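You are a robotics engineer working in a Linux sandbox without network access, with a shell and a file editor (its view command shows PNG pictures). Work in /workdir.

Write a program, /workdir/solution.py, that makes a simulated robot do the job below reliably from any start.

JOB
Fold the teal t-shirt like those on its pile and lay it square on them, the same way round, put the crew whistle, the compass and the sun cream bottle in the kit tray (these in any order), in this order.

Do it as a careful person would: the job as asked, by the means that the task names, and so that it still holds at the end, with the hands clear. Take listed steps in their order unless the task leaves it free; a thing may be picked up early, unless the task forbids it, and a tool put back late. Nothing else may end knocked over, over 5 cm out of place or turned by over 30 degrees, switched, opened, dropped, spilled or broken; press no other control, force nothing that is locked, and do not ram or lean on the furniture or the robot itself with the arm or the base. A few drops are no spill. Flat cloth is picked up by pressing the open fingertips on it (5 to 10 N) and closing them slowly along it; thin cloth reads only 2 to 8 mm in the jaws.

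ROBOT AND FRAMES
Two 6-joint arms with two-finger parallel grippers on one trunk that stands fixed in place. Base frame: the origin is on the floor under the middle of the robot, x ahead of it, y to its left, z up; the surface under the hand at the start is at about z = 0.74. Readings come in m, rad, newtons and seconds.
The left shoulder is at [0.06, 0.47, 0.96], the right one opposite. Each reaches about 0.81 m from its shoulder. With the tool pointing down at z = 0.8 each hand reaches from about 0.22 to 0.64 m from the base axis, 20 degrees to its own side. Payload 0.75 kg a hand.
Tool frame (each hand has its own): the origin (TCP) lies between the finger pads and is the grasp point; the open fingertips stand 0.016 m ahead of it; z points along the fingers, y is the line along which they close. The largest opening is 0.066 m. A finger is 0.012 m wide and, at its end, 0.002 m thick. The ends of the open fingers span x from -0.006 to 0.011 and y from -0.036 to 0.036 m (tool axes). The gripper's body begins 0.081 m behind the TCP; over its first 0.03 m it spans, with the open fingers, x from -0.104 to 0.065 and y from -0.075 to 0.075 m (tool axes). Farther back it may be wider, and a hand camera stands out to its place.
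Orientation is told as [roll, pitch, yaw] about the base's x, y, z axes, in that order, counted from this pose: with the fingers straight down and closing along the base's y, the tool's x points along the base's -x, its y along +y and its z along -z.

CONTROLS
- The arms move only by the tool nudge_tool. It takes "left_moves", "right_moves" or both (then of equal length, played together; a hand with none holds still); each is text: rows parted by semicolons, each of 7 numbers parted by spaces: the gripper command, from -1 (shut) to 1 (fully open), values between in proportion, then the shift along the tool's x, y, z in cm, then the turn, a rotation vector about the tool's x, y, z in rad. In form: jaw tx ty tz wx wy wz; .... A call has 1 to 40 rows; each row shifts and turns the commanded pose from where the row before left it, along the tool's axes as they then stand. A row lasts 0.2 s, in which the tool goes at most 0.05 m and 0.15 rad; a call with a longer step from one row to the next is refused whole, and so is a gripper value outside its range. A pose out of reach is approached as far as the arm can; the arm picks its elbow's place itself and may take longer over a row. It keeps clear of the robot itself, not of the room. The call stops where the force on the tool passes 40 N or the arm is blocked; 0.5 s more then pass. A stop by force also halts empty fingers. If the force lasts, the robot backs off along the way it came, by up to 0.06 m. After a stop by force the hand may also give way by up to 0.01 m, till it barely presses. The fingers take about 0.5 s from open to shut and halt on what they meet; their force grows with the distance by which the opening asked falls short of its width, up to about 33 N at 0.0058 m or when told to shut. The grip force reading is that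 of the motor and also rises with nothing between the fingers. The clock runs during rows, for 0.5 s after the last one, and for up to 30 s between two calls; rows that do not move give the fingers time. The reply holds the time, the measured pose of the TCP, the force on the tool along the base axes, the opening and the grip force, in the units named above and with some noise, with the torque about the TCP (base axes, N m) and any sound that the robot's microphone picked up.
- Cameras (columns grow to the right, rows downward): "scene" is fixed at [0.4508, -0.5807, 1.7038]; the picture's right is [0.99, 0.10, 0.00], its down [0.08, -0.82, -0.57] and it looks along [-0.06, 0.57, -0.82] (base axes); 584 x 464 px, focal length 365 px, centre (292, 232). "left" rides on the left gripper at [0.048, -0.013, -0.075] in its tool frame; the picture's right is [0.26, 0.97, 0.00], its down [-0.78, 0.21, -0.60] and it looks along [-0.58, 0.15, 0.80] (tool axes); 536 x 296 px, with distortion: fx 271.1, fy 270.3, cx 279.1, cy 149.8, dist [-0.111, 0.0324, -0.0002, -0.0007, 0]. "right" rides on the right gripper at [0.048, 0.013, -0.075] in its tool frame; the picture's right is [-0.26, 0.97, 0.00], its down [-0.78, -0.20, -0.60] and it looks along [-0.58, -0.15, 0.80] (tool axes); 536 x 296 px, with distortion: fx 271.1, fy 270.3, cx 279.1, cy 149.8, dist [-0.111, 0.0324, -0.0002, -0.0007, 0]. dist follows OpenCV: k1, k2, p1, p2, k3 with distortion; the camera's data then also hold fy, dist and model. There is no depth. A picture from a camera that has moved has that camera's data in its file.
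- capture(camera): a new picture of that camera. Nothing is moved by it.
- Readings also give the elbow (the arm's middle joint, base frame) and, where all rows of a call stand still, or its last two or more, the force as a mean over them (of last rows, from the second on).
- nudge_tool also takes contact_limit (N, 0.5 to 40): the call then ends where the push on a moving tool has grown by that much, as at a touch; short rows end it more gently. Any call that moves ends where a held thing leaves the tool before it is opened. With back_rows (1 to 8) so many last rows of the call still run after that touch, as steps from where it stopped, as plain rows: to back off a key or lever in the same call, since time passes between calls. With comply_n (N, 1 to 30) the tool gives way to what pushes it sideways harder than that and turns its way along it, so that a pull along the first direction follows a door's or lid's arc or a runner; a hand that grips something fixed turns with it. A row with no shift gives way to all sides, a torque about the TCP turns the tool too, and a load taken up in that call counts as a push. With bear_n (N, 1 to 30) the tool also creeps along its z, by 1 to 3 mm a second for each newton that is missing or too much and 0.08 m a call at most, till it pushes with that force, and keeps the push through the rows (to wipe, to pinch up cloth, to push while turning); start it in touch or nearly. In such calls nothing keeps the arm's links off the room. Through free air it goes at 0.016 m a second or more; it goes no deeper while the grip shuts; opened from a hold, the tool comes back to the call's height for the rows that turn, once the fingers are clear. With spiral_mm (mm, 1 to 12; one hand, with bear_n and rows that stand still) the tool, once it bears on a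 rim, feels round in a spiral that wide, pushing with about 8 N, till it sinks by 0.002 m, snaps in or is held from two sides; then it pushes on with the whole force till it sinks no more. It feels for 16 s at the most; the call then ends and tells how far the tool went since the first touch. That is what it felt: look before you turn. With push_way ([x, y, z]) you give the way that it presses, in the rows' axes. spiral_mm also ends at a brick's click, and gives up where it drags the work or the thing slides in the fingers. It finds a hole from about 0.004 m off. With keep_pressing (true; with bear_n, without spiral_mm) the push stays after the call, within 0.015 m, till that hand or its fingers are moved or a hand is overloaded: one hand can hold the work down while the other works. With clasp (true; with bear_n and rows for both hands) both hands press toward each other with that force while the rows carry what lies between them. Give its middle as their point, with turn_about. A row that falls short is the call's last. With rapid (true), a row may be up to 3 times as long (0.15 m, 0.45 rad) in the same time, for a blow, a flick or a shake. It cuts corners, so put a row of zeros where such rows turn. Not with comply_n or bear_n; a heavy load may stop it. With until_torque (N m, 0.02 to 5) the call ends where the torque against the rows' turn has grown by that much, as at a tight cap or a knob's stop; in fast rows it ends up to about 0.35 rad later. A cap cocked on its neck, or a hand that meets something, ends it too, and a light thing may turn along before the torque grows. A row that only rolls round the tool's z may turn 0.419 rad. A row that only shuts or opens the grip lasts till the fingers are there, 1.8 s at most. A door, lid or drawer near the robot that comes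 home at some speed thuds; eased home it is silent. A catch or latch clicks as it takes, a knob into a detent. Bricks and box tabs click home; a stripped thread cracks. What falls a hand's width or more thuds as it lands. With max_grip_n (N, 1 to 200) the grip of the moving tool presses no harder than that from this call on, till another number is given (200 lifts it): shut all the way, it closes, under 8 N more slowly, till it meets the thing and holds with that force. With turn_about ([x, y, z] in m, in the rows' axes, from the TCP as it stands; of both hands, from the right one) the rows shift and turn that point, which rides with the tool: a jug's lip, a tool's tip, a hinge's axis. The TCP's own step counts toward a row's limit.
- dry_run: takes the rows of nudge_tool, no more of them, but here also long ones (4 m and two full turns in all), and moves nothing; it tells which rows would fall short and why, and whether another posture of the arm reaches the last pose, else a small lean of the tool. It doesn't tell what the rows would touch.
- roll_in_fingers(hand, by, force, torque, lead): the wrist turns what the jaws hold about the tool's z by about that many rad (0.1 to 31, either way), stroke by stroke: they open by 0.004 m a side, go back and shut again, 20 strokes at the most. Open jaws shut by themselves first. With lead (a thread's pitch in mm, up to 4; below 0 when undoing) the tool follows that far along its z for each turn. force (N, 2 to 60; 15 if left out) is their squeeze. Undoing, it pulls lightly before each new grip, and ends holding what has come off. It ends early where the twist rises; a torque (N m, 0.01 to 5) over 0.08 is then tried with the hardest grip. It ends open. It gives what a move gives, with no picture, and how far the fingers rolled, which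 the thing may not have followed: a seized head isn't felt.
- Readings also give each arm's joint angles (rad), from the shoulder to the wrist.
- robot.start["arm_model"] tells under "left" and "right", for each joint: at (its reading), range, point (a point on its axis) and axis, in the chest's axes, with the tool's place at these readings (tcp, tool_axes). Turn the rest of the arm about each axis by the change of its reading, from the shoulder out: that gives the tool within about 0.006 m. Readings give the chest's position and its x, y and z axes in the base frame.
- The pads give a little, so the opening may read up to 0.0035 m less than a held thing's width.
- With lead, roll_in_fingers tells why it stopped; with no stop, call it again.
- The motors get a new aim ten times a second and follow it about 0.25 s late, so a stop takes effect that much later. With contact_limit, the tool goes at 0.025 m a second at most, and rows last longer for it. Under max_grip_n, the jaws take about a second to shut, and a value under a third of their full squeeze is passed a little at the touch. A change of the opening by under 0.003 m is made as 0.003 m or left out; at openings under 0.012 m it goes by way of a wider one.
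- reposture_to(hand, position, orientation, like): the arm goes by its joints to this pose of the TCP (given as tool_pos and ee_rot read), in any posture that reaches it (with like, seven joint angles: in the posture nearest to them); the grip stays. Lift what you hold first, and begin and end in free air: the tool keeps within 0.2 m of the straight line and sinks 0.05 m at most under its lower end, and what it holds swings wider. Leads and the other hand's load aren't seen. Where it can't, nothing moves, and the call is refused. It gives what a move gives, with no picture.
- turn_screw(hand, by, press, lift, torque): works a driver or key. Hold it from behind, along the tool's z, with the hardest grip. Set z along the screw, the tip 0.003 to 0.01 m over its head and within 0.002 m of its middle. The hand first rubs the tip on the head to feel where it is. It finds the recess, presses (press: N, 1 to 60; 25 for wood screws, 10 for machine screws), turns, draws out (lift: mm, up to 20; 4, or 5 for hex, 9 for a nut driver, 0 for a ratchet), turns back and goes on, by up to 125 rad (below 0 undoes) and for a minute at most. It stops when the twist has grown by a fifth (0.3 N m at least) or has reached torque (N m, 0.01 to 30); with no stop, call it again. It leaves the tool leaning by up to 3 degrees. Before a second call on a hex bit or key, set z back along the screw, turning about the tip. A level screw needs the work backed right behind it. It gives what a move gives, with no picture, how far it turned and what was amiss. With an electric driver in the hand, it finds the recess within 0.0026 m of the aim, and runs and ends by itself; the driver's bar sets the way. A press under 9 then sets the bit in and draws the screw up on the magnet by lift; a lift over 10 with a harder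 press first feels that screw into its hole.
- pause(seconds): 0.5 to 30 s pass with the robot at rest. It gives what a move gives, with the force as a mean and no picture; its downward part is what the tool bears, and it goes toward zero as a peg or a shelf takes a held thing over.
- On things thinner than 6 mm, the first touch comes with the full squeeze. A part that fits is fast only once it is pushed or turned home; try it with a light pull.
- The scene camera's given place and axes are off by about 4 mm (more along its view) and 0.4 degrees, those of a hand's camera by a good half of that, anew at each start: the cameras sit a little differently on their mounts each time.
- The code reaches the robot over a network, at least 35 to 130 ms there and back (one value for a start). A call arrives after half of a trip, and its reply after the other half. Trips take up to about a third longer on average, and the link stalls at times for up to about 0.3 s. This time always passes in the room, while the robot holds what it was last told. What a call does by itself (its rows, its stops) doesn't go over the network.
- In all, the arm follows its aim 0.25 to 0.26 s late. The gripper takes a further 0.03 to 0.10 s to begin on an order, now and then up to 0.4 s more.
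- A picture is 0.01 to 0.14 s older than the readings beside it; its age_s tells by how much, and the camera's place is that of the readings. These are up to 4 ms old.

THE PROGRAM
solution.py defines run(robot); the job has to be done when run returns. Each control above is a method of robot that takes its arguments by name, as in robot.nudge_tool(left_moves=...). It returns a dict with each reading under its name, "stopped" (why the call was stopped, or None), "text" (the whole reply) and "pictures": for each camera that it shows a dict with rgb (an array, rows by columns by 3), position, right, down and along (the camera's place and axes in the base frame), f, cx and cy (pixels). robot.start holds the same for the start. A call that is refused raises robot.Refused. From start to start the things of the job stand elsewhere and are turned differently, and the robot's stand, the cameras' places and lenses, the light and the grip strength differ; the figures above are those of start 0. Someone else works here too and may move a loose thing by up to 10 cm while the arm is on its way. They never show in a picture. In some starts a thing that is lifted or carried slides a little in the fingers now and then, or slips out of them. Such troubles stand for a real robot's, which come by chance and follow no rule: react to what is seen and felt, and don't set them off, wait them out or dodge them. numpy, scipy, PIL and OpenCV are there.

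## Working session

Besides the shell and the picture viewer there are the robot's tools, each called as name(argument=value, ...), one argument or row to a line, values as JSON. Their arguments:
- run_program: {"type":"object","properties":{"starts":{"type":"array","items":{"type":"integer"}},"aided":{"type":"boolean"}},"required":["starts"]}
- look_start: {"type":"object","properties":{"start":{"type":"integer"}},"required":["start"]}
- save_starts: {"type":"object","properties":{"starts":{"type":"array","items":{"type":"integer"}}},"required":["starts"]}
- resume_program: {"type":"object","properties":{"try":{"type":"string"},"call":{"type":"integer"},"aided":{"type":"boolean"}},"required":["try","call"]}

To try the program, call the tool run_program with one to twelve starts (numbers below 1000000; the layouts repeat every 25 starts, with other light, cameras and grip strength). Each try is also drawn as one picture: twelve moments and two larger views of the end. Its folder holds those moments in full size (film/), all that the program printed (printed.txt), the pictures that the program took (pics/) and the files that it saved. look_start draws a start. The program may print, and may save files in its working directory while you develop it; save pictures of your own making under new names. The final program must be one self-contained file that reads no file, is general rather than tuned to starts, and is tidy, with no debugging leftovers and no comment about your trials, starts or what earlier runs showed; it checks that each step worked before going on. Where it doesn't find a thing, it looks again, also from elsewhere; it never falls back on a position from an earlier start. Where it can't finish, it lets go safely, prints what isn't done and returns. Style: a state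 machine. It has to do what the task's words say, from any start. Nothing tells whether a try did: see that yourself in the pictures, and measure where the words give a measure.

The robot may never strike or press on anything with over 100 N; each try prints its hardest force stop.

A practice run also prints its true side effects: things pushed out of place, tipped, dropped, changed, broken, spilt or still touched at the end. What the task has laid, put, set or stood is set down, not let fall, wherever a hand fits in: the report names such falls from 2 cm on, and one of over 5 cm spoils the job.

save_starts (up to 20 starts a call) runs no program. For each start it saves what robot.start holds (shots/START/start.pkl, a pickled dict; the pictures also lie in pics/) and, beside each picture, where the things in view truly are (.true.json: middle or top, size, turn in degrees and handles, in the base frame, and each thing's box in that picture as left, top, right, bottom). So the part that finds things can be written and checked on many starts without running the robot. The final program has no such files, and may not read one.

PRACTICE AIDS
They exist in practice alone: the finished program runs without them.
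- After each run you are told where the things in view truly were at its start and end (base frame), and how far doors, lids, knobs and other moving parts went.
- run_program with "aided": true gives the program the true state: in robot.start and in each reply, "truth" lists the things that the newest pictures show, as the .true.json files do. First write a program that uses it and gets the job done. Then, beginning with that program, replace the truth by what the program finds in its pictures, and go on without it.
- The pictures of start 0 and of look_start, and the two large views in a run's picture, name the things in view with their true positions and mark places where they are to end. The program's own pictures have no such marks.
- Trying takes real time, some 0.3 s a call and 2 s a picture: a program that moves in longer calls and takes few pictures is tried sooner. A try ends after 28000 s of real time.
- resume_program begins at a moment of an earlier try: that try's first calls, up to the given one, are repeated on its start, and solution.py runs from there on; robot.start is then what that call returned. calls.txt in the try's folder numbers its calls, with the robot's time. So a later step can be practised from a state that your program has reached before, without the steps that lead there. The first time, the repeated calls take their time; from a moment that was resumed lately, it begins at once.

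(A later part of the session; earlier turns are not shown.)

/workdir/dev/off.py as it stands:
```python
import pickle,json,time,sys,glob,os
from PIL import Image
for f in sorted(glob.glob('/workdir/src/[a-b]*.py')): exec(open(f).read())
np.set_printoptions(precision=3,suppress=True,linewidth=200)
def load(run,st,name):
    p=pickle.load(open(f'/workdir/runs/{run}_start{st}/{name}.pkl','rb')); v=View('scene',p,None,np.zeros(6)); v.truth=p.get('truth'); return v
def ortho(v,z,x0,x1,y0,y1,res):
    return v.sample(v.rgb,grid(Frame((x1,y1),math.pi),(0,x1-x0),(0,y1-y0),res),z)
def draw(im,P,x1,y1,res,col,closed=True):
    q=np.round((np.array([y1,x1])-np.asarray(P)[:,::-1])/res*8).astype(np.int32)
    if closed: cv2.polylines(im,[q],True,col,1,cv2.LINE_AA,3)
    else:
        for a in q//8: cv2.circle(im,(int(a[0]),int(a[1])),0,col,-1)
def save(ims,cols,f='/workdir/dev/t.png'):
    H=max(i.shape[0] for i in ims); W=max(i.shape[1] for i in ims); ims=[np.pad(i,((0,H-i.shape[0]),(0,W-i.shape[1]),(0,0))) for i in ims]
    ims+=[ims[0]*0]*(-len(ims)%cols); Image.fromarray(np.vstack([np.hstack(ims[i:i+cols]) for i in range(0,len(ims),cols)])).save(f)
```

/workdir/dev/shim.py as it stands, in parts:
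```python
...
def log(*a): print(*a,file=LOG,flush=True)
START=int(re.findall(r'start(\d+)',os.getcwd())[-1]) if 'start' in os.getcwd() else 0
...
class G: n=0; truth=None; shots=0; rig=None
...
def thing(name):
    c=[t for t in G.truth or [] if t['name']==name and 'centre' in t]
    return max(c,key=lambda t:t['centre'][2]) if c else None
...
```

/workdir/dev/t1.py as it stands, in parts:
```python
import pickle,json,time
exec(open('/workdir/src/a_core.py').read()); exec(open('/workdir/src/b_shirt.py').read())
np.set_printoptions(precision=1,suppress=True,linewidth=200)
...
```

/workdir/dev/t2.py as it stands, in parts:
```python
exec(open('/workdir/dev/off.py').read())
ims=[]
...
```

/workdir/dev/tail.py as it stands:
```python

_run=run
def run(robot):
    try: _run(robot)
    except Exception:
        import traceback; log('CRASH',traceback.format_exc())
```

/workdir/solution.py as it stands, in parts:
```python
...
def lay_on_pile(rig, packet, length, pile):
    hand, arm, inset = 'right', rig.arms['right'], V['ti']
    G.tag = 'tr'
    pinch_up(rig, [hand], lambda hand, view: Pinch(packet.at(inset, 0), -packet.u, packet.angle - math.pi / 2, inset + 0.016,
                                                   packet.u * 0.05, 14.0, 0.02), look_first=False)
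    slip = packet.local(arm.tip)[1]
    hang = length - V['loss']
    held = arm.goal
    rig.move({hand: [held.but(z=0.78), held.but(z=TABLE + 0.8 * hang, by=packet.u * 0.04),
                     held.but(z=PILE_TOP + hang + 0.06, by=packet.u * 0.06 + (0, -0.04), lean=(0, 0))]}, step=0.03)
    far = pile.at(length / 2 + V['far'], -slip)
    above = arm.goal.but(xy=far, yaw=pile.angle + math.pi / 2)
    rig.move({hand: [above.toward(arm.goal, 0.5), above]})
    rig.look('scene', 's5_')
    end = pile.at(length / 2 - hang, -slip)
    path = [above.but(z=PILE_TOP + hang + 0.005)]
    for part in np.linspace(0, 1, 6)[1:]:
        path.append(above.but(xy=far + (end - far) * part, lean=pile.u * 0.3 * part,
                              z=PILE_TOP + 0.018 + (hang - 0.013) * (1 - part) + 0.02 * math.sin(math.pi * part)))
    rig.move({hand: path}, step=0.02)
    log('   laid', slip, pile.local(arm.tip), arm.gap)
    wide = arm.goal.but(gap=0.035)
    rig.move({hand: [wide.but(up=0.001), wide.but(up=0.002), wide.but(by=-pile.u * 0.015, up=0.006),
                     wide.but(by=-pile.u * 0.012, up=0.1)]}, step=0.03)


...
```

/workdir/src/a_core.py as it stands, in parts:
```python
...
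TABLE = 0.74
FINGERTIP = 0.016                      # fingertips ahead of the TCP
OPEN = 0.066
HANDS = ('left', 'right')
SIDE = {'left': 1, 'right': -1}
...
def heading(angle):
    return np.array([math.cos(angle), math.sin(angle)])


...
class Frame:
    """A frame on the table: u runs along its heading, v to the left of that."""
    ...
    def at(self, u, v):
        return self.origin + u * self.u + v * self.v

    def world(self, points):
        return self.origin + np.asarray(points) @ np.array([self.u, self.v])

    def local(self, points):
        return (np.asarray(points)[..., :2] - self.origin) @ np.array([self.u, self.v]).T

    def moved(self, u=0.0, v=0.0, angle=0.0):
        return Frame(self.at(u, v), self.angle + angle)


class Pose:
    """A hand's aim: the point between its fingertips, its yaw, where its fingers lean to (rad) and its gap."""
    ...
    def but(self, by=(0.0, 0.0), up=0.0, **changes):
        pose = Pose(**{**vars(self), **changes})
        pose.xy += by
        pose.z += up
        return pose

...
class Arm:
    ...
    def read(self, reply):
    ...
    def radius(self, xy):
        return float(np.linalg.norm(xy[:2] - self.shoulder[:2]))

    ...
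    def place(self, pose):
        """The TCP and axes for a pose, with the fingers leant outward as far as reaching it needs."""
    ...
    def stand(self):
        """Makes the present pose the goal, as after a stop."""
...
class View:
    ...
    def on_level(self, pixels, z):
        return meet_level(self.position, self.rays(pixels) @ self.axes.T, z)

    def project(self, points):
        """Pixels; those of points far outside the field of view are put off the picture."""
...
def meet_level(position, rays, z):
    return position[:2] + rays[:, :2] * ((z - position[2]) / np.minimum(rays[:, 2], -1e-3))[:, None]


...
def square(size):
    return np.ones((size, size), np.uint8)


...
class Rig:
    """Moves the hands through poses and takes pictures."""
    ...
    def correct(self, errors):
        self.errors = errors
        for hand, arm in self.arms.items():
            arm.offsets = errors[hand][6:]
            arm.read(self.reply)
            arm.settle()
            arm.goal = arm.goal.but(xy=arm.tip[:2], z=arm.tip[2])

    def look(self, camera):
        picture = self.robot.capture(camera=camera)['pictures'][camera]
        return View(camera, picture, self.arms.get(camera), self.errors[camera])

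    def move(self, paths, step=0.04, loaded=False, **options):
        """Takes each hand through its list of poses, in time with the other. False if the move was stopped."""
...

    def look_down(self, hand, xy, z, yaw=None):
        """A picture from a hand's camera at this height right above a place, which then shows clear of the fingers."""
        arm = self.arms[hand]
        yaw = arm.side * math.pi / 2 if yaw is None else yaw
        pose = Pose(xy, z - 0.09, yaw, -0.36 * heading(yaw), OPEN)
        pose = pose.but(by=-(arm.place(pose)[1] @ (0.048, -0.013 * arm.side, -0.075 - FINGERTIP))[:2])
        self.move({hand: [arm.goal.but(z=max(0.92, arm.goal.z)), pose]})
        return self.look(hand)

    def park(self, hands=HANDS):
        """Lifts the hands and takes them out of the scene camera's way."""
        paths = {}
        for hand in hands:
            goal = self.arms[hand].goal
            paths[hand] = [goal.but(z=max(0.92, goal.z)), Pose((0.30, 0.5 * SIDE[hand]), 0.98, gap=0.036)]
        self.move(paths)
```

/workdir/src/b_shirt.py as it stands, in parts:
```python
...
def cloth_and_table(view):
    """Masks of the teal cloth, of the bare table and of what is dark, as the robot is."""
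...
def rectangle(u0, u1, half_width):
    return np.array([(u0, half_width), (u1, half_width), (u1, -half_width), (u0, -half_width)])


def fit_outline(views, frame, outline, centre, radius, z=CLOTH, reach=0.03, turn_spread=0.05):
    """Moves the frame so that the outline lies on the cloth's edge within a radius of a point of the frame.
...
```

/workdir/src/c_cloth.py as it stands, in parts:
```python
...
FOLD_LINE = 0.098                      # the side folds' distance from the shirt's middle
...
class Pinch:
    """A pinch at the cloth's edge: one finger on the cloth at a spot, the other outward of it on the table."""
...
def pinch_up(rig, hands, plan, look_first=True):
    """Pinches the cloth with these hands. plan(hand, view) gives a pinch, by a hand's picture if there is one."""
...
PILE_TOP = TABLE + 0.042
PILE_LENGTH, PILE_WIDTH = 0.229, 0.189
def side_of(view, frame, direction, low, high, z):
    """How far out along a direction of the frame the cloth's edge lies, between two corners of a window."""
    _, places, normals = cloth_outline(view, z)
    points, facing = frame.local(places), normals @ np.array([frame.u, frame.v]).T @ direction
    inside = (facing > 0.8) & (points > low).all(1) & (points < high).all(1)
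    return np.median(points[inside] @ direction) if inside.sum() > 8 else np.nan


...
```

View /workdir/dev/t.png

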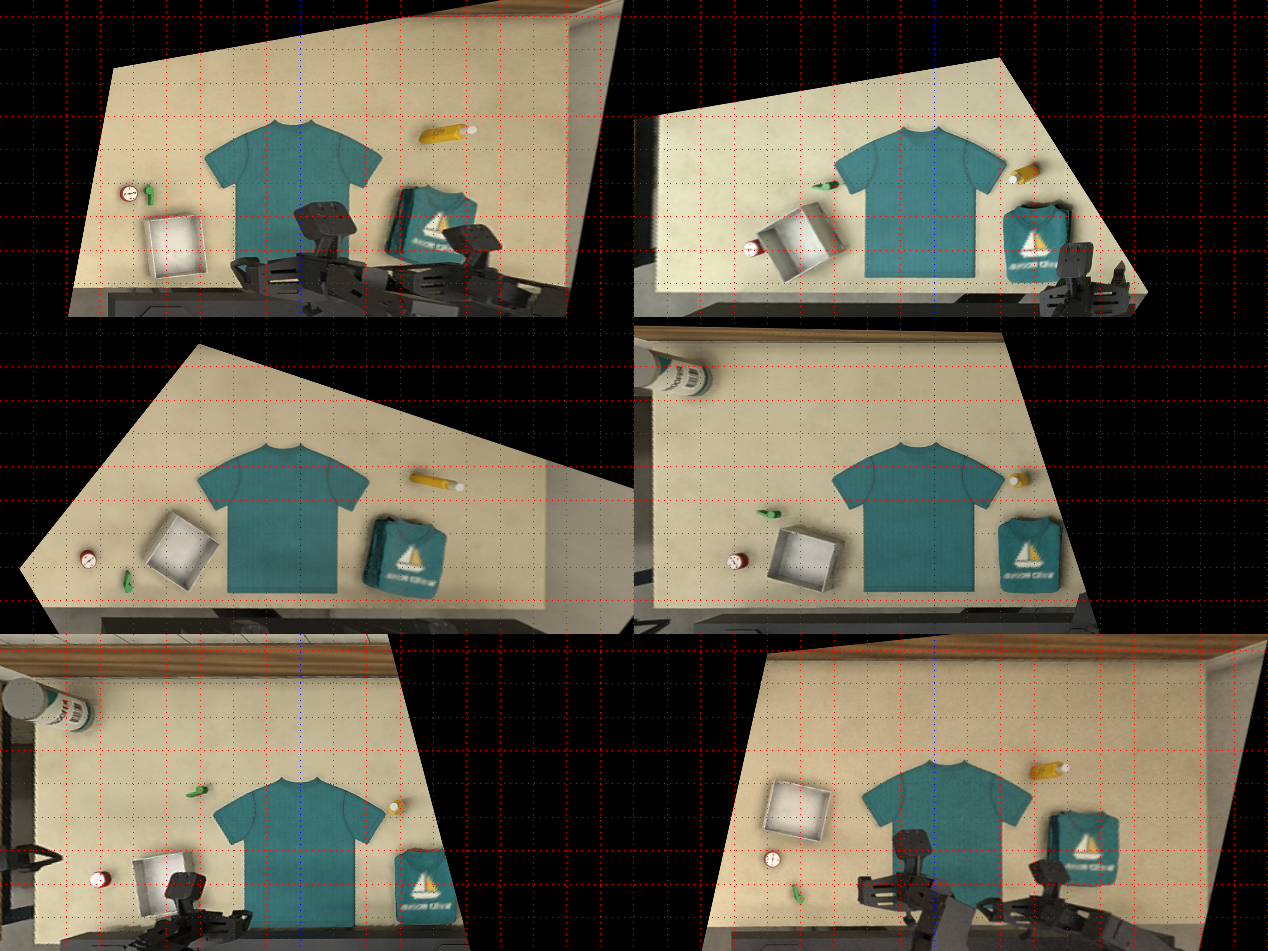

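```bash
cd /workdir && grep -h -A2 "   packet" runs/016_start{9,19,1,18}/log.txt | cut -c1-120; cat > src/d_transfer.py <<'E'

GRIP_TO_PIVOT = 0.175                  # a packet drawn by its fold turns about a point this far behind the grip


def let_go(rig, onward, sweep):
    """Opens the hands a little, strokes the pinched cloth flat in the direction given for each, and lifts them."""
    paths = {}
    for hand, direction in onward.items():
        wide = rig.arms[hand].goal.but(gap=V['rgap'])
        swept = wide.but(by=direction * sweep, up=V['sup'])
        paths[hand] = [wide, wide.but(by=direction * 0.002), swept, swept.but(by=direction * 0.005, up=0.09)]
    rig.move(paths, step=0.025)


def turn_over(rig, packet, length):
    """Lifts the packet by both ends of its fold and lays it face up, with the fold away from the robot."""
    inset, grip_v, lean = V['fi'], 0.062, 0.35
    G.tag = 'flip'
    pinch_up(rig, HANDS, lambda hand, view: Pinch(
        packet.at(inset, SIDE[hand] * grip_v), -packet.u, packet.angle + SIDE[hand] * math.pi / 2, inset + 0.016,
        packet.u * 0.04 - SIDE[hand] * packet.v * lean, 14.0, 0.02), look_first=False)
    across = {hand: packet.local(rig.arms[hand].tip)[1] + SIDE[hand] * V['stretch'] for hand in HANDS}
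    hang, laid = length - 0.02, Frame(V['E'], V['rho'])

    def held(hand, frame, z, back=0.0):
        side = SIDE[hand]
        return Pose(frame.at(0, across[hand]), z, frame.angle + side * math.pi / 2, -side * frame.v * lean - frame.u * back)

    start = laid.moved(u=-1.1 * hang)
    path = [(packet.moved(u=0.012), TABLE + 0.03), (packet.moved(u=0.012), TABLE + 0.6 * hang), (start, TABLE + hang + 0.03)]
    rig.move({hand: [held(hand, *stop) for stop in path] for hand in HANDS}, step=0.03)
    rig.look('scene', 'hang')
    path = [(start.moved(u=1.1 * hang * part), TABLE + V['fz'] + (hang - 0.005) * (1 - part) + 0.015 * math.sin(math.pi * part), V['fback'] * part)
            for part in np.linspace(0.1, 1, 7)]
    rig.move({hand: [held(hand, *stop) for stop in path] for hand in HANDS}, step=0.025)
    let_go(rig, {hand: laid.u for hand in HANDS}, V['sweep'])
    rig.move({'left': [Pose((0.38, 0.36), 0.95, math.pi / 2, gap=OPEN)]})
    return laid.moved(u=0.012, angle=math.pi)


def find_packet(rig, guess, z=TABLE + 0.012):
    """The frame of a folded shirt, with its origin in the middle of the fold and u toward the collar."""
    view = rig.look_down('right', guess.at(0.11, 0), 1.13)
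    packet, fit = fit_outline([view], guess, rectangle(0, 0.4, FOLD_LINE), (0.07, 0.0), 0.16, z, turn_spread=0.2)
    near = side_of(view, packet, (-1, 0), (-0.03, -0.05), (0.03, 0.05), z)
    left = side_of(view, packet, (0, 1), (0.02, 0.06), (0.2, 0.13), z)
    right = side_of(view, packet, (0, -1), (0.02, -0.13), (0.2, -0.06), z)
    far = side_of(view, packet, (1, 0), (0.17, -0.025), (0.28, 0.025), z - 0.008)
    log('   packet', guess.local(packet.origin), round(packet.angle - guess.angle, 3), fit, np.round([near, left, right, far], 3))
    near, left, right, far = np.where(np.isnan([near, left, right, far]), (0, FOLD_LINE, FOLD_LINE, 0.22), (near, left, right, far))
    return packet.moved(-near, (left - right) / 2), far + near + 0.011, left + right


def swing_round(rig, packet, angle):
    """Draws the packet round on the table by its fold, clockwise, till its collar points this way."""
    arm, inset = rig.arms['right'], V['ti']
    G.tag = 'swing'
    pinch = Pinch(packet.at(inset, 0), -packet.u, packet.angle - 1.5 * math.pi, inset + 0.016, packet.u * 0.04, 14.0, 0.02)
    pinch.lean += packet.v * np.sign(packet.v @ (pinch.spot - arm.shoulder[:2])) * np.clip(7.5 * (arm.radius(pinch.spot) - 0.585), 0, 0.7)
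    pinch_up(rig, ['right'], lambda hand, view: pinch, look_first=False)
    pivot = packet.moved(u=0.01 + GRIP_TO_PIVOT)
    path = [arm.goal.but(z=TABLE + V['sz'])]
    steps = math.ceil((packet.angle - angle) / 0.16)
    for _ in range(steps):
        ahead = np.clip(min(V['px'] - pivot.origin[0], 0.035 if pivot.u[0] < -0.5 else 0.0), 0.004, None)
        pivot = pivot.moved(u=-ahead, angle=(angle - packet.angle) / steps)
        path.append(Pose(pivot.at(-GRIP_TO_PIVOT, 0), TABLE + V['sz'], pivot.angle - 1.5 * math.pi))
    rig.move({'right': path[:len(path) // 2]}, step=0.025)
    rig.look('scene', 'mid')
    rig.move({'right': path[len(path) // 2:] + [path[-1].but(z=TABLE + 0.018, by=-pivot.u * 0.01, lean=-pivot.u * 0.1)]}, step=0.025)
    let_go(rig, {'right': -pivot.u}, 0.01)
    return pivot.moved(u=-GRIP_TO_PIVOT - 0.03)


def draw_onto(rig, packet, length, width, pile):
    arm, inset = rig.arms['right'], V['si']
    G.tag = 'side'
    pinch_up(rig, ['right'], lambda hand, view: Pinch(packet.at(V['su'], inset - width / 2), -packet.v, packet.angle, inset + 0.016,
                                                      packet.v * 0.04, 14.0, 0.02), look_first=False)
    grip = packet.local(arm.tip)
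    end = pile.moved(u=-length / 2).at(*grip + (0, -V['sloss']))
    held = arm.goal.but(yaw=pile.angle, lean=(0, 0))
    edge = pile.at(grip[0] - length / 2, PILE_WIDTH / 2)
    rig.move({'right': [arm.goal.but(z=TABLE + 0.03), held.but(xy=edge + pile.v * 0.04, z=PILE_TOP + V['ch']),
                        held.but(xy=edge - pile.v * 0.04, z=PILE_TOP + V['ch'])]}, step=0.02)
    rig.look('scene', 'climb')
    rig.move({'right': [held.but(xy=end + pile.v * 0.05, z=PILE_TOP + 0.035), held.but(xy=end, z=PILE_TOP + 0.02)]}, step=0.02)
    rig.look('right', 'held')
    let_go(rig, {'right': -pile.v}, 0.025)
E
cat > dev/e14.py <<'E'
B=dict(rgap=0.025,sweep=0.04,sup=-0.004,fi=0.036,stretch=0.002,E=(0.48,0.0),rho=-0.25,fz=0.022,fback=0.2,ti=0.036,sz=0.028,px=0.46,si=0.036,su=0.115,sloss=0.0,ch=0.06)
V=dict(B)
def resume(robot,run):
    d=f'/workdir/runs/{run}_start{START}/'; rig=Rig(robot); rig.correct(pickle.load(open(d+'errors.pkl','rb')))
    for h,y in (('left',math.pi/2),('right',-math.pi/2)): rig.arms[h].goal.yaw=y; rig.arms[h].stand()
    p=pickle.load(open(d+'pile.pkl','rb')); return rig,Frame(p['origin'],p['angle']),open(d+'log.txt').read()
def run(robot):
    rig,pile,text=resume(robot,'016'); t=thing('folded teal t-shirt'); true=Frame(t['centre'][:2],math.radians(t['yaw']+90))
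    x,y,a=map(float,re.search(r'packet \[ *(\S+) +(\S+?) *\] (\S+)',text).groups())
    try:
        packet,length,width=find_packet(rig,Frame((x,y),a))
        packet=turn_over(rig,packet,length)
        packet,length,width=find_packet(rig,packet); rig.look('scene','f_')
        packet=swing_round(rig,packet,pile.angle)
        packet,length,width=find_packet(rig,packet); rig.look('scene','p_')
        draw_onto(rig,packet,length,width,pile)
        find_packet(rig,pile.moved(u=-0.115),PILE_TOP+0.008)
    except Failed as e: log('FAILED',e)
    rig.park(); rig.look('scene','s6_'); t=thing('teal t-shirt')
    log('RESULT',np.round(true.local(t['centre']),3),'neck',np.round(true.local(t['neck']),3),np.round(true.local(t['corners']),3).tolist(),t['top_z'])
E
python - <<'E'
import re
s=open('/workdir/src/a_core.py').read()
s=s.replace("pose = Pose(xy, z - 0.09, yaw, -0.36 * heading(yaw), OPEN)","pose = Pose(xy, z - 0.09, yaw, -0.36 * heading(yaw), OPEN)")
open('/workdir/src/a_core.py','w').write(s)
E
cat src/a_core.py src/b_shirt.py src/c_cloth.py src/d_transfer.py dev/shim.py dev/e14.py dev/tail.py > solution.py; python dev/fake.py 9; grep -A12 CRASH /tmp/fake_start9/log.txt; cut -c1-110 /tmp/fake_start9/log.txt | tail -50; sed -n 56,62p runs/016_start9/calls.txt | cut -c1-80
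```

```text
   packet [0.3487 0.0611] -0.013 [0.36  0.096] [0.001 0.101 0.099 0.219]
   size 0.2311228696081619 0.20006303047633814
     s4_0 c58 [[0.556, 0.009, 0.747], [0.554, 0.097, 0.747], [0.467, 0.025, 0.765], [0.474, 0.111, 0.752]] [0.573, 0.055
--
   packet [0.3506 0.0458] -0.03 [0.34  0.144] [0.001 0.099 0.099 0.215]
   size 0.22696980054863575 0.19815584343071935
     s4_0 c55 [[0.555, -0.011, 0.746], [0.547, 0.091, 0.746], [0.458, 0.004, 0.755], [0.469, 0.045, 0.753]] [0.562, 0.04
--
   packet [0.3444 0.07  ] 0.017 [0.32 0.08] [0.004 0.101 0.1   0.218]
   size 0.2325768502309895 0.20019807696477876
     s4_0 c59 [[0.554, 0.013, 0.752], [0.552, 0.12, 0.752], [0.474, 0.022, 0.759], [0.453, 0.058, 0.751]] [0.573, 0.062,
--
   packet [ 0.3383 -0.0001] 0.017 [0.38  0.196] [0.001 0.102 0.101 0.224]
   size 0.23627043398543618 0.20210113567218693
     s4_0 c64 [[0.541, -0.052, 0.753], [0.539, 0.046, 0.753], [0.449, -0.018, 0.763], [0.473, 0.051, 0.751]] [0.566, -0.
JOINT LIMIT right [ 0.48  0.92  0.    0.96 -0.03  1.23  3.05] call 25
JOINT LIMIT right [ 0.47  0.87  0.    1.07 -0.03  1.18  3.13] call 25
JOINT LIMIT right [ 0.47  0.82  0.    1.17 -0.03  1.13  3.2 ] call 25
JOINT LIMIT right [ 0.47  0.77  0.    1.27 -0.04  1.08  3.28] call 25
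JOINT LIMIT right [ 0.47  0.73  0.    1.35 -0.04  1.04  3.36] call 25
JOINT LIMIT right [ 0.48  0.69  0.    1.43 -0.04  1.    3.44] call 25
JOINT LIMIT right [ 0.48  0.65  0.    1.51 -0.04  0.96  3.53] call 25
JOINT LIMIT right [ 0.49  0.61  0.    1.58 -0.04  0.93  3.62] call 25
JOINT LIMIT right [ 0.5   0.58  0.    1.65 -0.04  0.9   3.7 ] call 25
JOINT LIMIT right [ 0.51  0.59  0.    1.7  -0.01  0.86  3.78] call 27
JOINT LIMIT right [ 0.53  0.55  0.    1.76 -0.01  0.83  3.88] call 27
JOINT LIMIT right [ 0.55  0.52  0.    1.81 -0.01  0.8   3.97] call 27
JOINT LIMIT right [ 0.57  0.5   0.    1.86 -0.01  0.78  4.07] call 27
JOINT LIMIT right [ 0.59  0.48  0.    1.9  -0.01  0.76  4.18] call 27
JOINT LIMIT right [ 0.62  0.46  0.    1.94 -0.01  0.74  4.28] call 27
JOINT LIMIT right [ 0.65  0.45  0.    1.97 -0.01  0.73  4.39] call 27
JOINT LIMIT right [ 0.68  0.43  0.    1.99 -0.01  0.72  4.5 ] call 27
JOINT LIMIT right [ 0.72  0.42  0.    2.01 -0.    0.71  4.61] call 27
JOINT LIMIT right [ 0.76  0.42  0.    2.02 -0.    0.7   4.73] call 27
JOINT LIMIT right [0.79 0.41 0.   2.02 0.   0.7  4.84] call 27
JOINT LIMIT right [0.83 0.41 0.   2.02 0.   0.7  4.96] call 27
JOINT LIMIT right [0.87 0.44 0.   1.99 0.01 0.72 5.07] call 27
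JOINT LIMIT right [0.9  0.46 0.   1.98 0.01 0.72 5.19] call 27
JOINT LIMIT right [0.94 0.47 0.   1.95 0.01 0.73 5.3 ] call 27
JOINT LIMIT right [0.97 0.48 0.   1.93 0.01 0.75 5.41] call 27
JOINT LIMIT right [1.   0.5  0.   1.89 0.01 0.76 5.51] call 27
JOINT LIMIT right [1.02 0.52 0.   1.86 0.01 0.78 5.62] call 27
JOINT LIMIT right [1.05 0.54 0.   1.81 0.02 0.8  5.72] call 27
JOINT LIMIT right [1.07 0.57 0.   1.76 0.02 0.83 5.82] call 27
JOINT LIMIT right [1.08 0.6  0.   1.7  0.02 0.85 5.92] call 27
JOINT LIMIT right [1.1  0.63 0.   1.64 0.02 0.88 6.01] call 27
JOINT LIMIT right [1.07 0.66 0.   1.63 0.14 0.9  5.91] call 27
JOINT LIMIT right [1.08 0.59 0.   1.67 0.1  0.88 5.94] call 28
JOINT LIMIT right [1.09 0.59 0.   1.67 0.1  0.88 5.94] call 28
JOINT LIMIT right [1.1  0.61 0.   1.68 0.11 0.86 5.96] call 28
JOINT LIMIT right [1.11 0.55 0.   1.67 0.1  0.93 5.97] call 28
JOINT LIMIT right [1.11 0.5  0.   1.65 0.09 0.98 5.98] call 28
JOINT LIMIT right [1.11 0.46 0.   1.63 0.09 1.04 5.99] call 28
JOINT LIMIT right [1.11 0.42 0.   1.61 0.08 1.09 6.  ] call 28
JOINT LIMIT right [1.1  0.4  0.   1.57 0.08 1.19 6.  ] call 29
JOINT LIMIT right [1.1  0.36 0.   1.5  0.08 1.3  6.02] call 29
JOINT LIMIT right [1.09 0.35 0.   1.51 0.09 1.29 5.87] call 29
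JOINT LIMIT right [1.08 0.34 0.   1.53 0.09 1.29 5.73] call 29
JOINT LIMIT right [1.07 0.32 0.   1.53 0.09 1.29 5.59] call 29
JOINT LIMIT right [1.06 0.31 0.   1.53 0.09 1.28 5.45] call 29
JOINT LIMIT right [1.05 0.3  0.   1.53 0.1  1.28 5.32] call 29
JOINT LIMIT right [1.04 0.29 0.   1.53 0.1  1.28 5.18] call 29
JOINT LIMIT right [1.03 0.28 0.   1.53 0.1  1.28 5.04] call 29
JOINT LIMIT right [1.02 0.27 0.   1.53 0.11 1.27 4.9 ] call 29
JOINT LIMIT right [1.01 0.26 0.   1.53 0.11 1.27 4.76] call 29
JOINT LIMIT right [1.   0.25 0.   1.53 0.11 1.27 4.62] call 29
JOINT LIMIT right [0.99 0.24 0.   1.53 0.12 1.27 4.48] call 29
JOINT LIMIT right [0.98 0.23 0.   1.52 0.12 1.27 4.34] call 29
JOINT LIMIT right [0.97 0.22 0.   1.52 0.13 1.27 4.2 ] call 29
JOINT LIMIT right [0.96 0.21 0.   1.51 0.13 1.27 4.06] call 29
JOINT LIMIT right [0.95 0.21 0.   1.5  0.14 1.27 3.92] call 29
JOINT LIMIT right [0.94 0.2  0.   1.5  0.15 1.26 3.78] call 29
JOINT LIMIT right [0.93 0.19 0.   1.5  0.15 1.26 3.64] call 29
JOINT LIMIT right [0.92 0.18 0.   1.49 0.16 1.26 3.51] call 29
JOINT LIMIT right [0.91 0.18 0.   1.49 0.17 1.26 3.37] call 29
JOINT LIMIT right [0.9  0.17 0.   1.49 0.17 1.26 3.23] call 29
JOINT LIMIT right [0.89 0.16 0.   1.48 0.18 1.27 3.09] call 29
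time 80.39999999999999 calls 47
press_and_ c7 t=12/0 r [0.36  0.008 0.722] e=[2. 8. 6.] tilt=21 F=[-0.  0. -0.] gap=0.052008000000000006 
press_and_ c8 t=12/0 l [0.364 0.115 0.722] e=[ 4. -8.  5.] tilt=21 F=[-1.  0.  0.] gap=0.052008000000000006 
press_and_ c8 t=12/0 r [0.36  0.008 0.712] e=[2. 8. 6.] tilt=21 F=[-0.  0. -0.] gap=0.052008000000000006 
press_and_ c9 t=14/0 l [0.391 0.118 0.72 ] e=[ 5. -5.  5.] tilt=21 F=[-1.  0.  0.] gap=0.004 
press_and_ c9 t=14/0 r [0.388 0.003 0.709] e=[4. 5. 6.] tilt=21 F=[-0.  0. -0.] gap=0.004 
PINCH flip {'l': 0.004, 'r': 0.004}
turn_over  c10 t=17/0 l [0.27  0.111 1.002] e=[ 0. -4. 21.] tilt=22 F=[-1.  0.  0.] gap=0.004 
turn_over  c10 t=17/0 r [0.238 0.    1.002] e=[-3.  0. 21.] tilt=22 F=[-0.  0. -0.] gap=0.004 
     hang0 c11 [[0.229, -0.117, 0.742], [0.23, 0.216, 0.742], [0.576, 0.302, 0.743], [0.576, -0.203, 0.743]] [
turn_over  c12 t=21/1 l [0.492 0.067 0.74 ] e=[ -2.  10. -22.] tilt=23 F=[-1.  0.  0.] gap=0.004 
turn_over  c12 t=21/1 r [ 0.469 -0.062  0.747] e=[  4.  -5. -15.] tilt=22 F=[-0.  0. -0.] gap=0.004 
let_go     c13 t=23/1 l [0.541 0.045 0.875] e=[ 3. -1. 27.] tilt=29 F=[-1.  0.  0.] gap=0.025014 
let_go     c13 t=23/1 r [ 0.513 -0.067  0.874] e=[ 4.  1. 26.] tilt=24 F=[-0.  0. -0.] gap=0.025014 
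turn_over  c14 t=27/1 l [0.38  0.361 0.941] e=[-0.  1. -9.] tilt=2 F=[-1.  0.  0.] gap=0.066 
look_down  c15 t=29/1 r [0.372 0.016 1.043] e=[-2.  1.  3.] tilt=21 F=[-0.  0. -0.] gap=0.066 
   packet [0.002 0.01 ] 0.238 [0.084 0.   ] [  nan 0.098   nan   nan]
     f_0 c17 [[0.229, -0.117, 0.742], [0.23, 0.216, 0.742], [0.576, 0.302, 0.743], [0.576, -0.203, 0.743]] [0.
hover      c18 t=31/1 r [ 0.476 -0.019  0.785] e=[ -1.  -7. -27.] tilt=9 F=[-0.  0. -0.] gap=0.052008000000000
press_and_ c19 t=32/1 r [ 0.475 -0.009  0.779] e=[-2.  3.  1.] tilt=10 F=[-0.  0. -0.] gap=0.05200800000000000
press_and_ c20 t=34/1 r [ 0.476 -0.02   0.726] e=[-2. -8. -7.] tilt=10 F=[-0.  0. -0.] gap=0.05200800000000000
press_and_ c21 t=35/1 r [ 0.476 -0.02   0.716] e=[-2. -8. -6.] tilt=11 F=[-0.  0. -0.] gap=0.05200800000000000
press_and_ c22 t=36/1 r [ 0.475 -0.02   0.704] e=[-2. -8. -6.] tilt=11 F=[-0.  0. -0.] gap=0.05200800000000000
press_and_ c23 t=36/1 r [ 0.475 -0.021  0.693] e=[-2. -8. -7.] tilt=12 F=[-0.  0. -0.] gap=0.05200800000000000
press_and_ c24 t=38/1 r [ 0.446 -0.019  0.691] e=[-5. -7. -6.] tilt=8 F=[-0.  0. -0.] gap=0.004 
PINCH swing {'r': 0.004}
swing_roun c25 t=43/1 r [ 0.461 -0.254  0.781] e=[ 2. -2. 13.] tilt=1 F=[-0.  0. -0.] gap=0.004 
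     mid0 c26 [[0.229, -0.117, 0.742], [0.23, 0.216, 0.742], [0.576, 0.302, 0.743], [0.576, -0.203, 0.743]] [0
swing_roun c27 t=49/1 r [ 0.252 -0.066  0.75 ] e=[-3.  1. -8.] tilt=8 F=[-0.  0. -0.] gap=0.004 
let_go     c28 t=51/1 r [ 0.24  -0.059  0.862] e=[-0.  5. 18.] tilt=5 F=[-0.  0. -0.] gap=0.025014 
look_down  c29 t=57/1 r [ 0.331 -0.098  1.042] e=[ 2. -1.  2.] tilt=20 F=[-0.  0. -0.] gap=0.066 
   packet [-0.022   0.0518] 0.187 [0.2  0.02] [  nan   nan 0.098   nan]
     p_0 c31 [[0.229, -0.117, 0.742], [0.23, 0.216, 0.742], [0.576, 0.302, 0.743], [0.576, -0.203, 0.743]] [0.
hover      c32 t=60/2 r [ 0.333 -0.099  0.792] e=[ -5.  -2. -20.] tilt=1 F=[-0.  0. -0.] gap=0.052008000000000
press_and_ c33 t=61/2 r [ 0.335 -0.105  0.772] e=[-3. -9. -5.] tilt=1 F=[-0.  0. -0.] gap=0.052008000000000006
press_and_ c34 t=63/2 r [ 0.337 -0.091  0.739] e=[-0.  6.  3.] tilt=3 F=[-0.  0. -0.] gap=0.052008000000000006
press_and_ c35 t=63/2 r [ 0.338 -0.09   0.732] e=[0. 7. 3.] tilt=3 F=[-0.  0. -0.] gap=0.052008000000000006 
press_and_ c36 t=64/2 r [ 0.339 -0.088  0.726] e=[2. 9. 4.] tilt=3 F=[-0.  0. -0.] gap=0.052008000000000006 
press_and_ c37 t=65/2 r [ 0.34  -0.087  0.719] e=[2. 9. 5.] tilt=3 F=[-0.  0. -0.] gap=0.052008000000000006 
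press_and_ c38 t=66/2 r [ 0.339 -0.063  0.717] e=[1. 7. 5.] tilt=3 F=[-0.  0. -0.] gap=0.004 
PINCH side {'r': 0.004}
draw_onto  c39 t=70/2 r [ 0.368 -0.233  0.855] e=[ 3.  2. 13.] tilt=2 F=[-0.  0. -0.] gap=0.004 
     climb0 c40 [[0.229, -0.117, 0.742], [0.23, 0.216, 0.742], [0.576, 0.302, 0.743], [0.576, -0.203, 0.743]] 
draw_onto  c41 t=72/2 r [ 0.343 -0.343  0.801] e=[-1. -1. -1.] tilt=0 F=[-0.  0. -0.] gap=0.004 
let_go     c43 t=74/2 r [ 0.344 -0.369  0.893] e=[6. 2. 5.] tilt=1 F=[-0.  0. -0.] gap=0.025014 
look_down  c44 t=77/2 r [ 0.336 -0.3    1.041] e=[-1.  0.  1.] tilt=21 F=[-0.  0. -0.] gap=0.066 
   packet [-0.0212  0.0243] 0.013 [0.088 0.068] [0.003 0.098 0.098   nan]
park       c46 t=80/2 l [0.298 0.499 0.979] e=[-2. -1. -1.] tilt=1 F=[-1.  0.  0.] gap=0.036003 
park       c46 t=80/2 r [ 0.297 -0.502  0.975] e=[-3. -2. -5.] tilt=2 F=[-0.  0. -0.] gap=0.036003 
     s6_0 c47 [[0.229, -0.117, 0.742], [0.23, 0.216, 0.742], [0.576, 0.302, 0.743], [0.576, -0.203, 0.743]] [0
RESULT [0.047 0.359] neck [0.247 0.394] [[-0.152, 0.154], [0.205, 0.129], [0.117, 0.627], [-0.209, 0.482]] 0.7
56 81.4 s capture
57 85.3 s nudge_tool
58 88.7 s nudge_tool
59 90.3 s nudge_tool
60 92.3 s nudge_tool
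61 92.4 s capture
62 92.7 s capture
```

```bash
cd /workdir && python - <<'E'
s=open('/workdir/src/a_core.py').read()
a=s.index("    def look_down("); b=s.index("    def park(")
s=s[:a]+'''    def look_down(self, hand, xy, z, yaw=None):
        """A picture of a place on the table from a hand's camera at about this height, between the open fingers."""
        arm = self.arms[hand]
        yaw = arm.side * math.pi / 2 if yaw is None else yaw
        camera, sight = np.array([0.048, -0.013 * arm.side, -0.075 - FINGERTIP]), (-0.44, 0.143 * arm.side, 1.0)
        pose = Pose(xy, z - 0.1, yaw, -0.41 * heading(yaw) - 0.13 * arm.side * heading(yaw + math.pi / 2), OPEN)
        for _ in range(8):
            axes = arm.place(pose)[1]
            pose = pose.but(by=0.4 * (xy - meet_level(pose.point + axes @ camera, (axes @ sight)[None], TABLE)[0]))
        self.move({hand: [arm.goal.but(z=max(0.92, arm.goal.z)), pose]})
        return self.look(hand)

'''+s[b:]
open('/workdir/src/a_core.py','w').write(s)
s=open('/workdir/src/d_transfer.py').read().replace("- 1.5 * math.pi","- math.pi / 2"); open('/workdir/src/d_transfer.py','w').write(s)
E
cat > build.sh <<'E'
cd /workdir; cat src/[a-f]_*.py dev/shim.py dev/$1.py dev/tail.py > solution.py
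E
bash build.sh e14; python dev/fake.py 9 | tail -4; grep -A12 CRASH /tmp/fake_start9/log.txt; for s in 1 5 7 9 10 18 19 20; do echo -n "$s: "; grep -n capture runs/016_start$s/calls.txt | tail -5 | head -1; done
```

```text
time 79.6 calls 47
1: 63:63 91.7 s capture
5: 60:60 90.5 s capture
7: 60:60 90.5 s capture
9: 62:62 92.7 s capture
10: 67:67 100.4 s capture
18: 68:68 102.8 s capture
19: 59:59 88.1 s capture
20: 61:61 94.4 s capture
```

resume_program(
  try="016_start9",
  call=62,
  aided=true,
)

```text
start 9: the program ran to its end; ended at 93 s after 0 calls; force stops 0; side effects: none; picture: runs/017_start9/film.png
truly, at the start (base frame, m): teal t-shirt middle [0.461, 0.05, 0.742], its own corners (two of the hem, then the upper outer ends) [[0.229, -0.117, 0.742], [0.23, 0.216, 0.742], [0.576, 0.302, 0.743], [0.576, -0.203, 0.743]], the middle of its top edge [0.664, 0.05, 0.742], 100% lying open; crew whistle middle [0.267, 0.516, 0.75], turned -11.0 degrees; kit tray top [0.363, 0.368, 0.744], turned -123.0 degrees; compass middle [0.333, 0.638, 0.749], turned 39.0 degrees; sun cream bottle middle [0.577, -0.355, 0.783], turned 83.0 degrees; kit tray middle [0.363, 0.368, 0.757], turned -123.0 degrees; folded teal t-shirt middle [0.352, -0.295, 0.771], turned -100.0 degrees; folded teal t-shirt middle [0.35, -0.296, 0.75], turned -103.0 degrees
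truly, at the end (base frame, m): teal t-shirt middle [0.455, 0.055, 0.752], its own corners (two of the hem, then the upper outer ends) [[0.556, 0.009, 0.747], [0.554, 0.097, 0.747], [0.467, 0.025, 0.765], [0.474, 0.111, 0.752]], the middle of its top edge [0.573, 0.055, 0.742], 28% lying open; crew whistle middle [0.267, 0.516, 0.75], turned -11.0 degrees; kit tray top [0.363, 0.368, 0.744], turned -123.0 degrees; compass middle [0.333, 0.638, 0.749], turned 39.0 degrees; sun cream bottle middle [0.577, -0.355, 0.783], turned 83.0 degrees; kit tray middle [0.363, 0.368, 0.757], turned -123.0 degrees
```

```bash
cd /workdir && cat runs/017_start9/log.txt | tail
```

```text
offsets right [ 0.1  0.  -0.2  1.1  0.5 -1.3]
CRASH Traceback (most recent call last):
  File "solution.py", line 937, in run
    try: _run(robot)
         ~~~~^^^^^^^
  File "solution.py", line 921, in run
    rig,pile,text=resume(robot,'016'); t=thing('folded teal t-shirt'); true=Frame(t['centre'][:2],math.radians(t['yaw']+90))
                                                                                  ~^^^^^^^^^^
TypeError: 'NoneType' object is not subscriptable
```

```bash
cd /workdir && sed -i "s|    p=pickle.load(open(d+'pile.pkl','rb')); return|    G.truth=pickle.load(open(d+'s0_0.pkl','rb'))['truth']\n    p=pickle.load(open(d+'pile.pkl','rb')); return|" dev/e14.py && bash build.sh e14
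```

```text
(no output)
```

resume_program(
  try="016_start9",
  call=62,
  aided=true,
)

```text
start 9: the program ran to its end; ended at 165 s after 39 calls; force stops 0; side effects: crew pile was pushed out of place; picture: runs/018_start9/film.png
truly, at the start (base frame, m): teal t-shirt middle [0.461, 0.05, 0.742], its own corners (two of the hem, then the upper outer ends) [[0.229, -0.117, 0.742], [0.23, 0.216, 0.742], [0.576, 0.302, 0.743], [0.576, -0.203, 0.743]], the middle of its top edge [0.664, 0.05, 0.742], 100% lying open; crew whistle middle [0.267, 0.516, 0.75], turned -11.0 degrees; kit tray top [0.363, 0.368, 0.744], turned -123.0 degrees; compass middle [0.333, 0.638, 0.749], turned 39.0 degrees; sun cream bottle middle [0.577, -0.355, 0.783], turned 83.0 degrees; kit tray middle [0.363, 0.368, 0.757], turned -123.0 degrees; folded teal t-shirt middle [0.352, -0.295, 0.771], turned -100.0 degrees; folded teal t-shirt middle [0.35, -0.296, 0.75], turned -103.0 degrees
truly, at the end (base frame, m): teal t-shirt middle [0.352, -0.27, 0.782], its own corners (two of the hem, then the upper outer ends) [[0.45, -0.179, 0.747], [0.408, -0.356, 0.781], [0.39, -0.233, 0.777], [0.389, -0.331, 0.798]], the middle of its top edge [0.448, -0.321, 0.742], 29% lying open; crew whistle middle [0.267, 0.516, 0.75], turned -11.0 degrees; kit tray top [0.363, 0.368, 0.744], turned -123.0 degrees; compass middle [0.333, 0.638, 0.749], turned 39.0 degrees; sun cream bottle middle [0.577, -0.355, 0.783], turned 83.0 degrees; folded teal t-shirt middle [0.29, -0.327, 0.771], turned -82.0 degrees; kit tray middle [0.363, 0.368, 0.757], turned -123.0 degrees; folded teal t-shirt middle [0.287, -0.309, 0.75], turned -77.0 degrees
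```

```bash
cd /workdir && grep -v "press_and_\|hover\|offsets" runs/018_start9/log.txt | cut -c1-150; cat > dev/show.py <<'E'
"""show.py run starts cols name:x:y:half:z ...  (z<0: crop of the raw picture round the point at |z|)"""
exec(open('/workdir/dev/off.py').read())
run,sts,cols=sys.argv[1],sys.argv[2].split(','),int(sys.argv[3]); N=int(os.environ.get('N',300)); ims=[]
for st in sts:
  r=run
  if '/' in st: r,st=st.split('/')
  for spec in sys.argv[4:]:
    n,*a=spec.split(':')
    try: v=load(r,st,n)
    except Exception: ims.append(np.zeros((N,N,3),np.uint8)); continue
    if not a: im=cv2.resize(v.rgb,(N,N*v.rgb.shape[0]//v.rgb.shape[1]),interpolation=cv2.INTER_AREA)
    else:
        if a[0]=='p':
            T=max([t for t in load('016' if not os.path.exists(f'/workdir/runs/{r}_start{st}/s0_0.pkl') else r,st,'s0_0').truth if t['name']=='folded teal t-shirt'],key=lambda t:t['centre'][2]); a=T['centre'][:2]+a[1:]
        elif a[0]=='c':
            T=None; c=cloth_and_table(v)[0]; c=cv2.erode(c,square(15)); k,lab,stats,cen=cv2.connectedComponentsWithStats(c); i=1+np.argmin(np.linalg.norm(cen[1:]-(279,120),axis=1)/np.sqrt(stats[1:,4])); a=list(v.on_level([cen[i]],0.755)[0])+a[1:]
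        else: T=None
        x,y,h,z=map(float,a)
        if z>0:
            im=ortho(v,z,x-h,x+h,y-h,y+h,2*h/N)[:N,:N].copy()
            if T: draw(im,Frame(T['centre'][:2],math.radians(T['yaw']+90)).world(rectangle(-0.1145,0.1145,0.0945)),x+h,y+h,2*h/N,(255,60,60))
        else:
            P=np.array([x,y,-z]); p=v.project(P); w=h*v.lens[0,0]/np.linalg.norm(P-v.position); s=N/(2*w)
            im=cv2.warpAffine(v.rgb,np.array([[s,0,N/2-s*p[0]],[0,s,N/2-s*p[1]]]),(N,N),flags=cv2.INTER_CUBIC)
    im=np.clip(im*1.25,0,255).astype(np.uint8); cv2.putText(im,f'{st} {n}',(2,12),0,0.45,(0,0,255),1); ims.append(im)
save(ims,cols)
E
python dev/show.py 018 9 4 look_down_r0:c:0.17:0.755 hang0:0.27:0.05:0.2:-0.86 look_down_r1:c:0.17:0.755 mid0:0.47:0:0.2:-0.76 look_down_r2:c:0.17:0.755 climb0:0.36:-0.17:0.22:-0.78 held0 look_down_r3:p:0.17:0.79
```

```text
look_down  c1 t=94/2 r [0.441 0.035 1.042] e=[-4.  2. 12.] tilt=31 F=[ 4.  6. -1.] gap=0.0659 
   packet [-0.0002 -0.0019] 0.002 [0.428 0.188] [0.    0.1   0.099 0.219]
PINCH flip {'l': 0.0086, 'r': 0.0051}
turn_over  c7 t=104/81 l [0.271 0.109 0.982] e=[ 2. -1.  2.] tilt=20 F=[ 0. -0. -4.] gap=0.0072 
turn_over  c7 t=104/81 r [0.248 0.003 0.98 ] e=[ 5. -2. -0.] tilt=20 F=[ 1.  1. -4.] gap=0.0048 
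     hang0 c8 [[0.258, -0.033, 0.801], [0.276, 0.105, 0.808], [0.271, 0.013, 0.865], [0.267, 0.104, 0.857]] [0.244, 0.065, 0.77] 1.006
turn_over  c9 t=108/128 l [0.492 0.054 0.762] e=[-1.  1.  0.] tilt=24 F=[-6.  4.  3.] gap=0.0072 
turn_over  c9 t=108/128 r [ 0.466 -0.05   0.766] e=[-1.  2.  4.] tilt=24 F=[-7. -6.  3.] gap=0.0048 
let_go     c10 t=111/153 l [0.542 0.042 0.849] e=[ 5. -0.  1.] tilt=28 F=[11. -7. -1.] gap=0.0253 
let_go     c10 t=111/153 r [ 0.513 -0.064  0.843] e=[ 3. -0. -5.] tilt=23 F=[ 1.  1. -3.] gap=0.0248 
turn_over  c11 t=114/157 l [0.375 0.359 0.95 ] e=[-5. -1. -0.] tilt=1 F=[ 5. -3.  1.] gap=0.0659 
look_down  c12 t=116/159 r [0.386 0.018 1.038] e=[-0.  1.  8.] tilt=25 F=[6. 8. 3.] gap=0.0656 
   packet [-0.0279  0.0081] -0.021 [0.304 0.128] [0.002 0.095 0.098 0.233]
     f_0 c14 [[0.322, -0.058, 0.743], [0.364, 0.091, 0.746], [0.386, -0.021, 0.745], [0.388, 0.074, 0.759]] [0.301, 0.055, 0.742] 0.775
PINCH swing {'r': 0.0035}
swing_roun c20 t=133/280 r [ 0.45  -0.22   0.766] e=[ 2.  0. -2.] tilt=0 F=[ 7.  6. -2.] gap=0.0034 
     mid0 c21 [[0.376, -0.074, 0.747], [0.544, -0.084, 0.746], [0.438, -0.122, 0.745], [0.53, -0.111, 0.756]] [0.497, -0.027, 0.742] 0.787
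swing_roun c22 t=138/392 r [ 0.253 -0.03   0.759] e=[1. 5. 1.] tilt=5 F=[-3. -5.  2.] gap=0.0034 
let_go     c23 t=140/419 r [ 0.238 -0.034  0.842] e=[ 1. -1. -2.] tilt=6 F=[ 0.  0. -4.] gap=0.0254 
look_down  c24 t=142/422 r [ 0.341 -0.063  1.033] e=[-1. -3.  3.] tilt=24 F=[5. 6. 2.] gap=0.0659 
   packet [-0.0035  0.0053] -0.104 [0.248 0.096] [0.    0.095 0.098 0.229]
     p_0 c26 [[0.413, 0.029, 0.748], [0.393, -0.14, 0.744], [0.363, -0.031, 0.745], [0.367, -0.122, 0.755]] [0.454, -0.095, 0.742] 0.782
PINCH side {'r': 0.0061}
draw_onto  c31 t=153/518 r [ 0.362 -0.235  0.839] e=[-0. -0. -3.] tilt=0 F=[ 4.  4. -3.] gap=0.0059 
     climb0 c32 [[0.445, -0.103, 0.745], [0.413, -0.268, 0.806], [0.391, -0.169, 0.745], [0.408, -0.232, 0.82]] [0.469, -0.238, 0.757] 0.862
draw_onto  c33 t=155/549 r [ 0.341 -0.338  0.805] e=[0. 1. 3.] tilt=0 F=[ 5.  3. -4.] gap=0.0059 
let_go     c35 t=157/569 r [ 0.338 -0.367  0.887] e=[ 3.  1. -1.] tilt=0 F=[ 1.  1. -3.] gap=0.025 
look_down  c36 t=161/572 r [ 0.351 -0.296  1.032] e=[-0. -1.  2.] tilt=24 F=[ 1.  0. -4.] gap=0.0658 
   packet [0.0077 0.0086] -0.124 [0.128 0.072] [0.006 0.098 0.094 0.193]
park       c38 t=165/577 l [0.3   0.501 0.981] e=[0. 1. 1.] tilt=0 F=[ 4. -0.  1.] gap=0.0363 
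park       c38 t=165/577 r [ 0.299 -0.498  0.981] e=[-1.  2.  1.] tilt=0 F=[ 4. -0.  1.] gap=0.0352 
     s6_0 c39 [[0.45, -0.179, 0.747], [0.408, -0.356, 0.781], [0.39, -0.233, 0.777], [0.389, -0.331, 0.798]] [0.448, -0.321, 0.742] 0.817
RESULT [-0.004  0.025] neck [ 0.099 -0.009] [[0.092, -0.086], [0.11, 0.09], [-0.096, 0.113], [-0.105, -0.056]] 0.817
```

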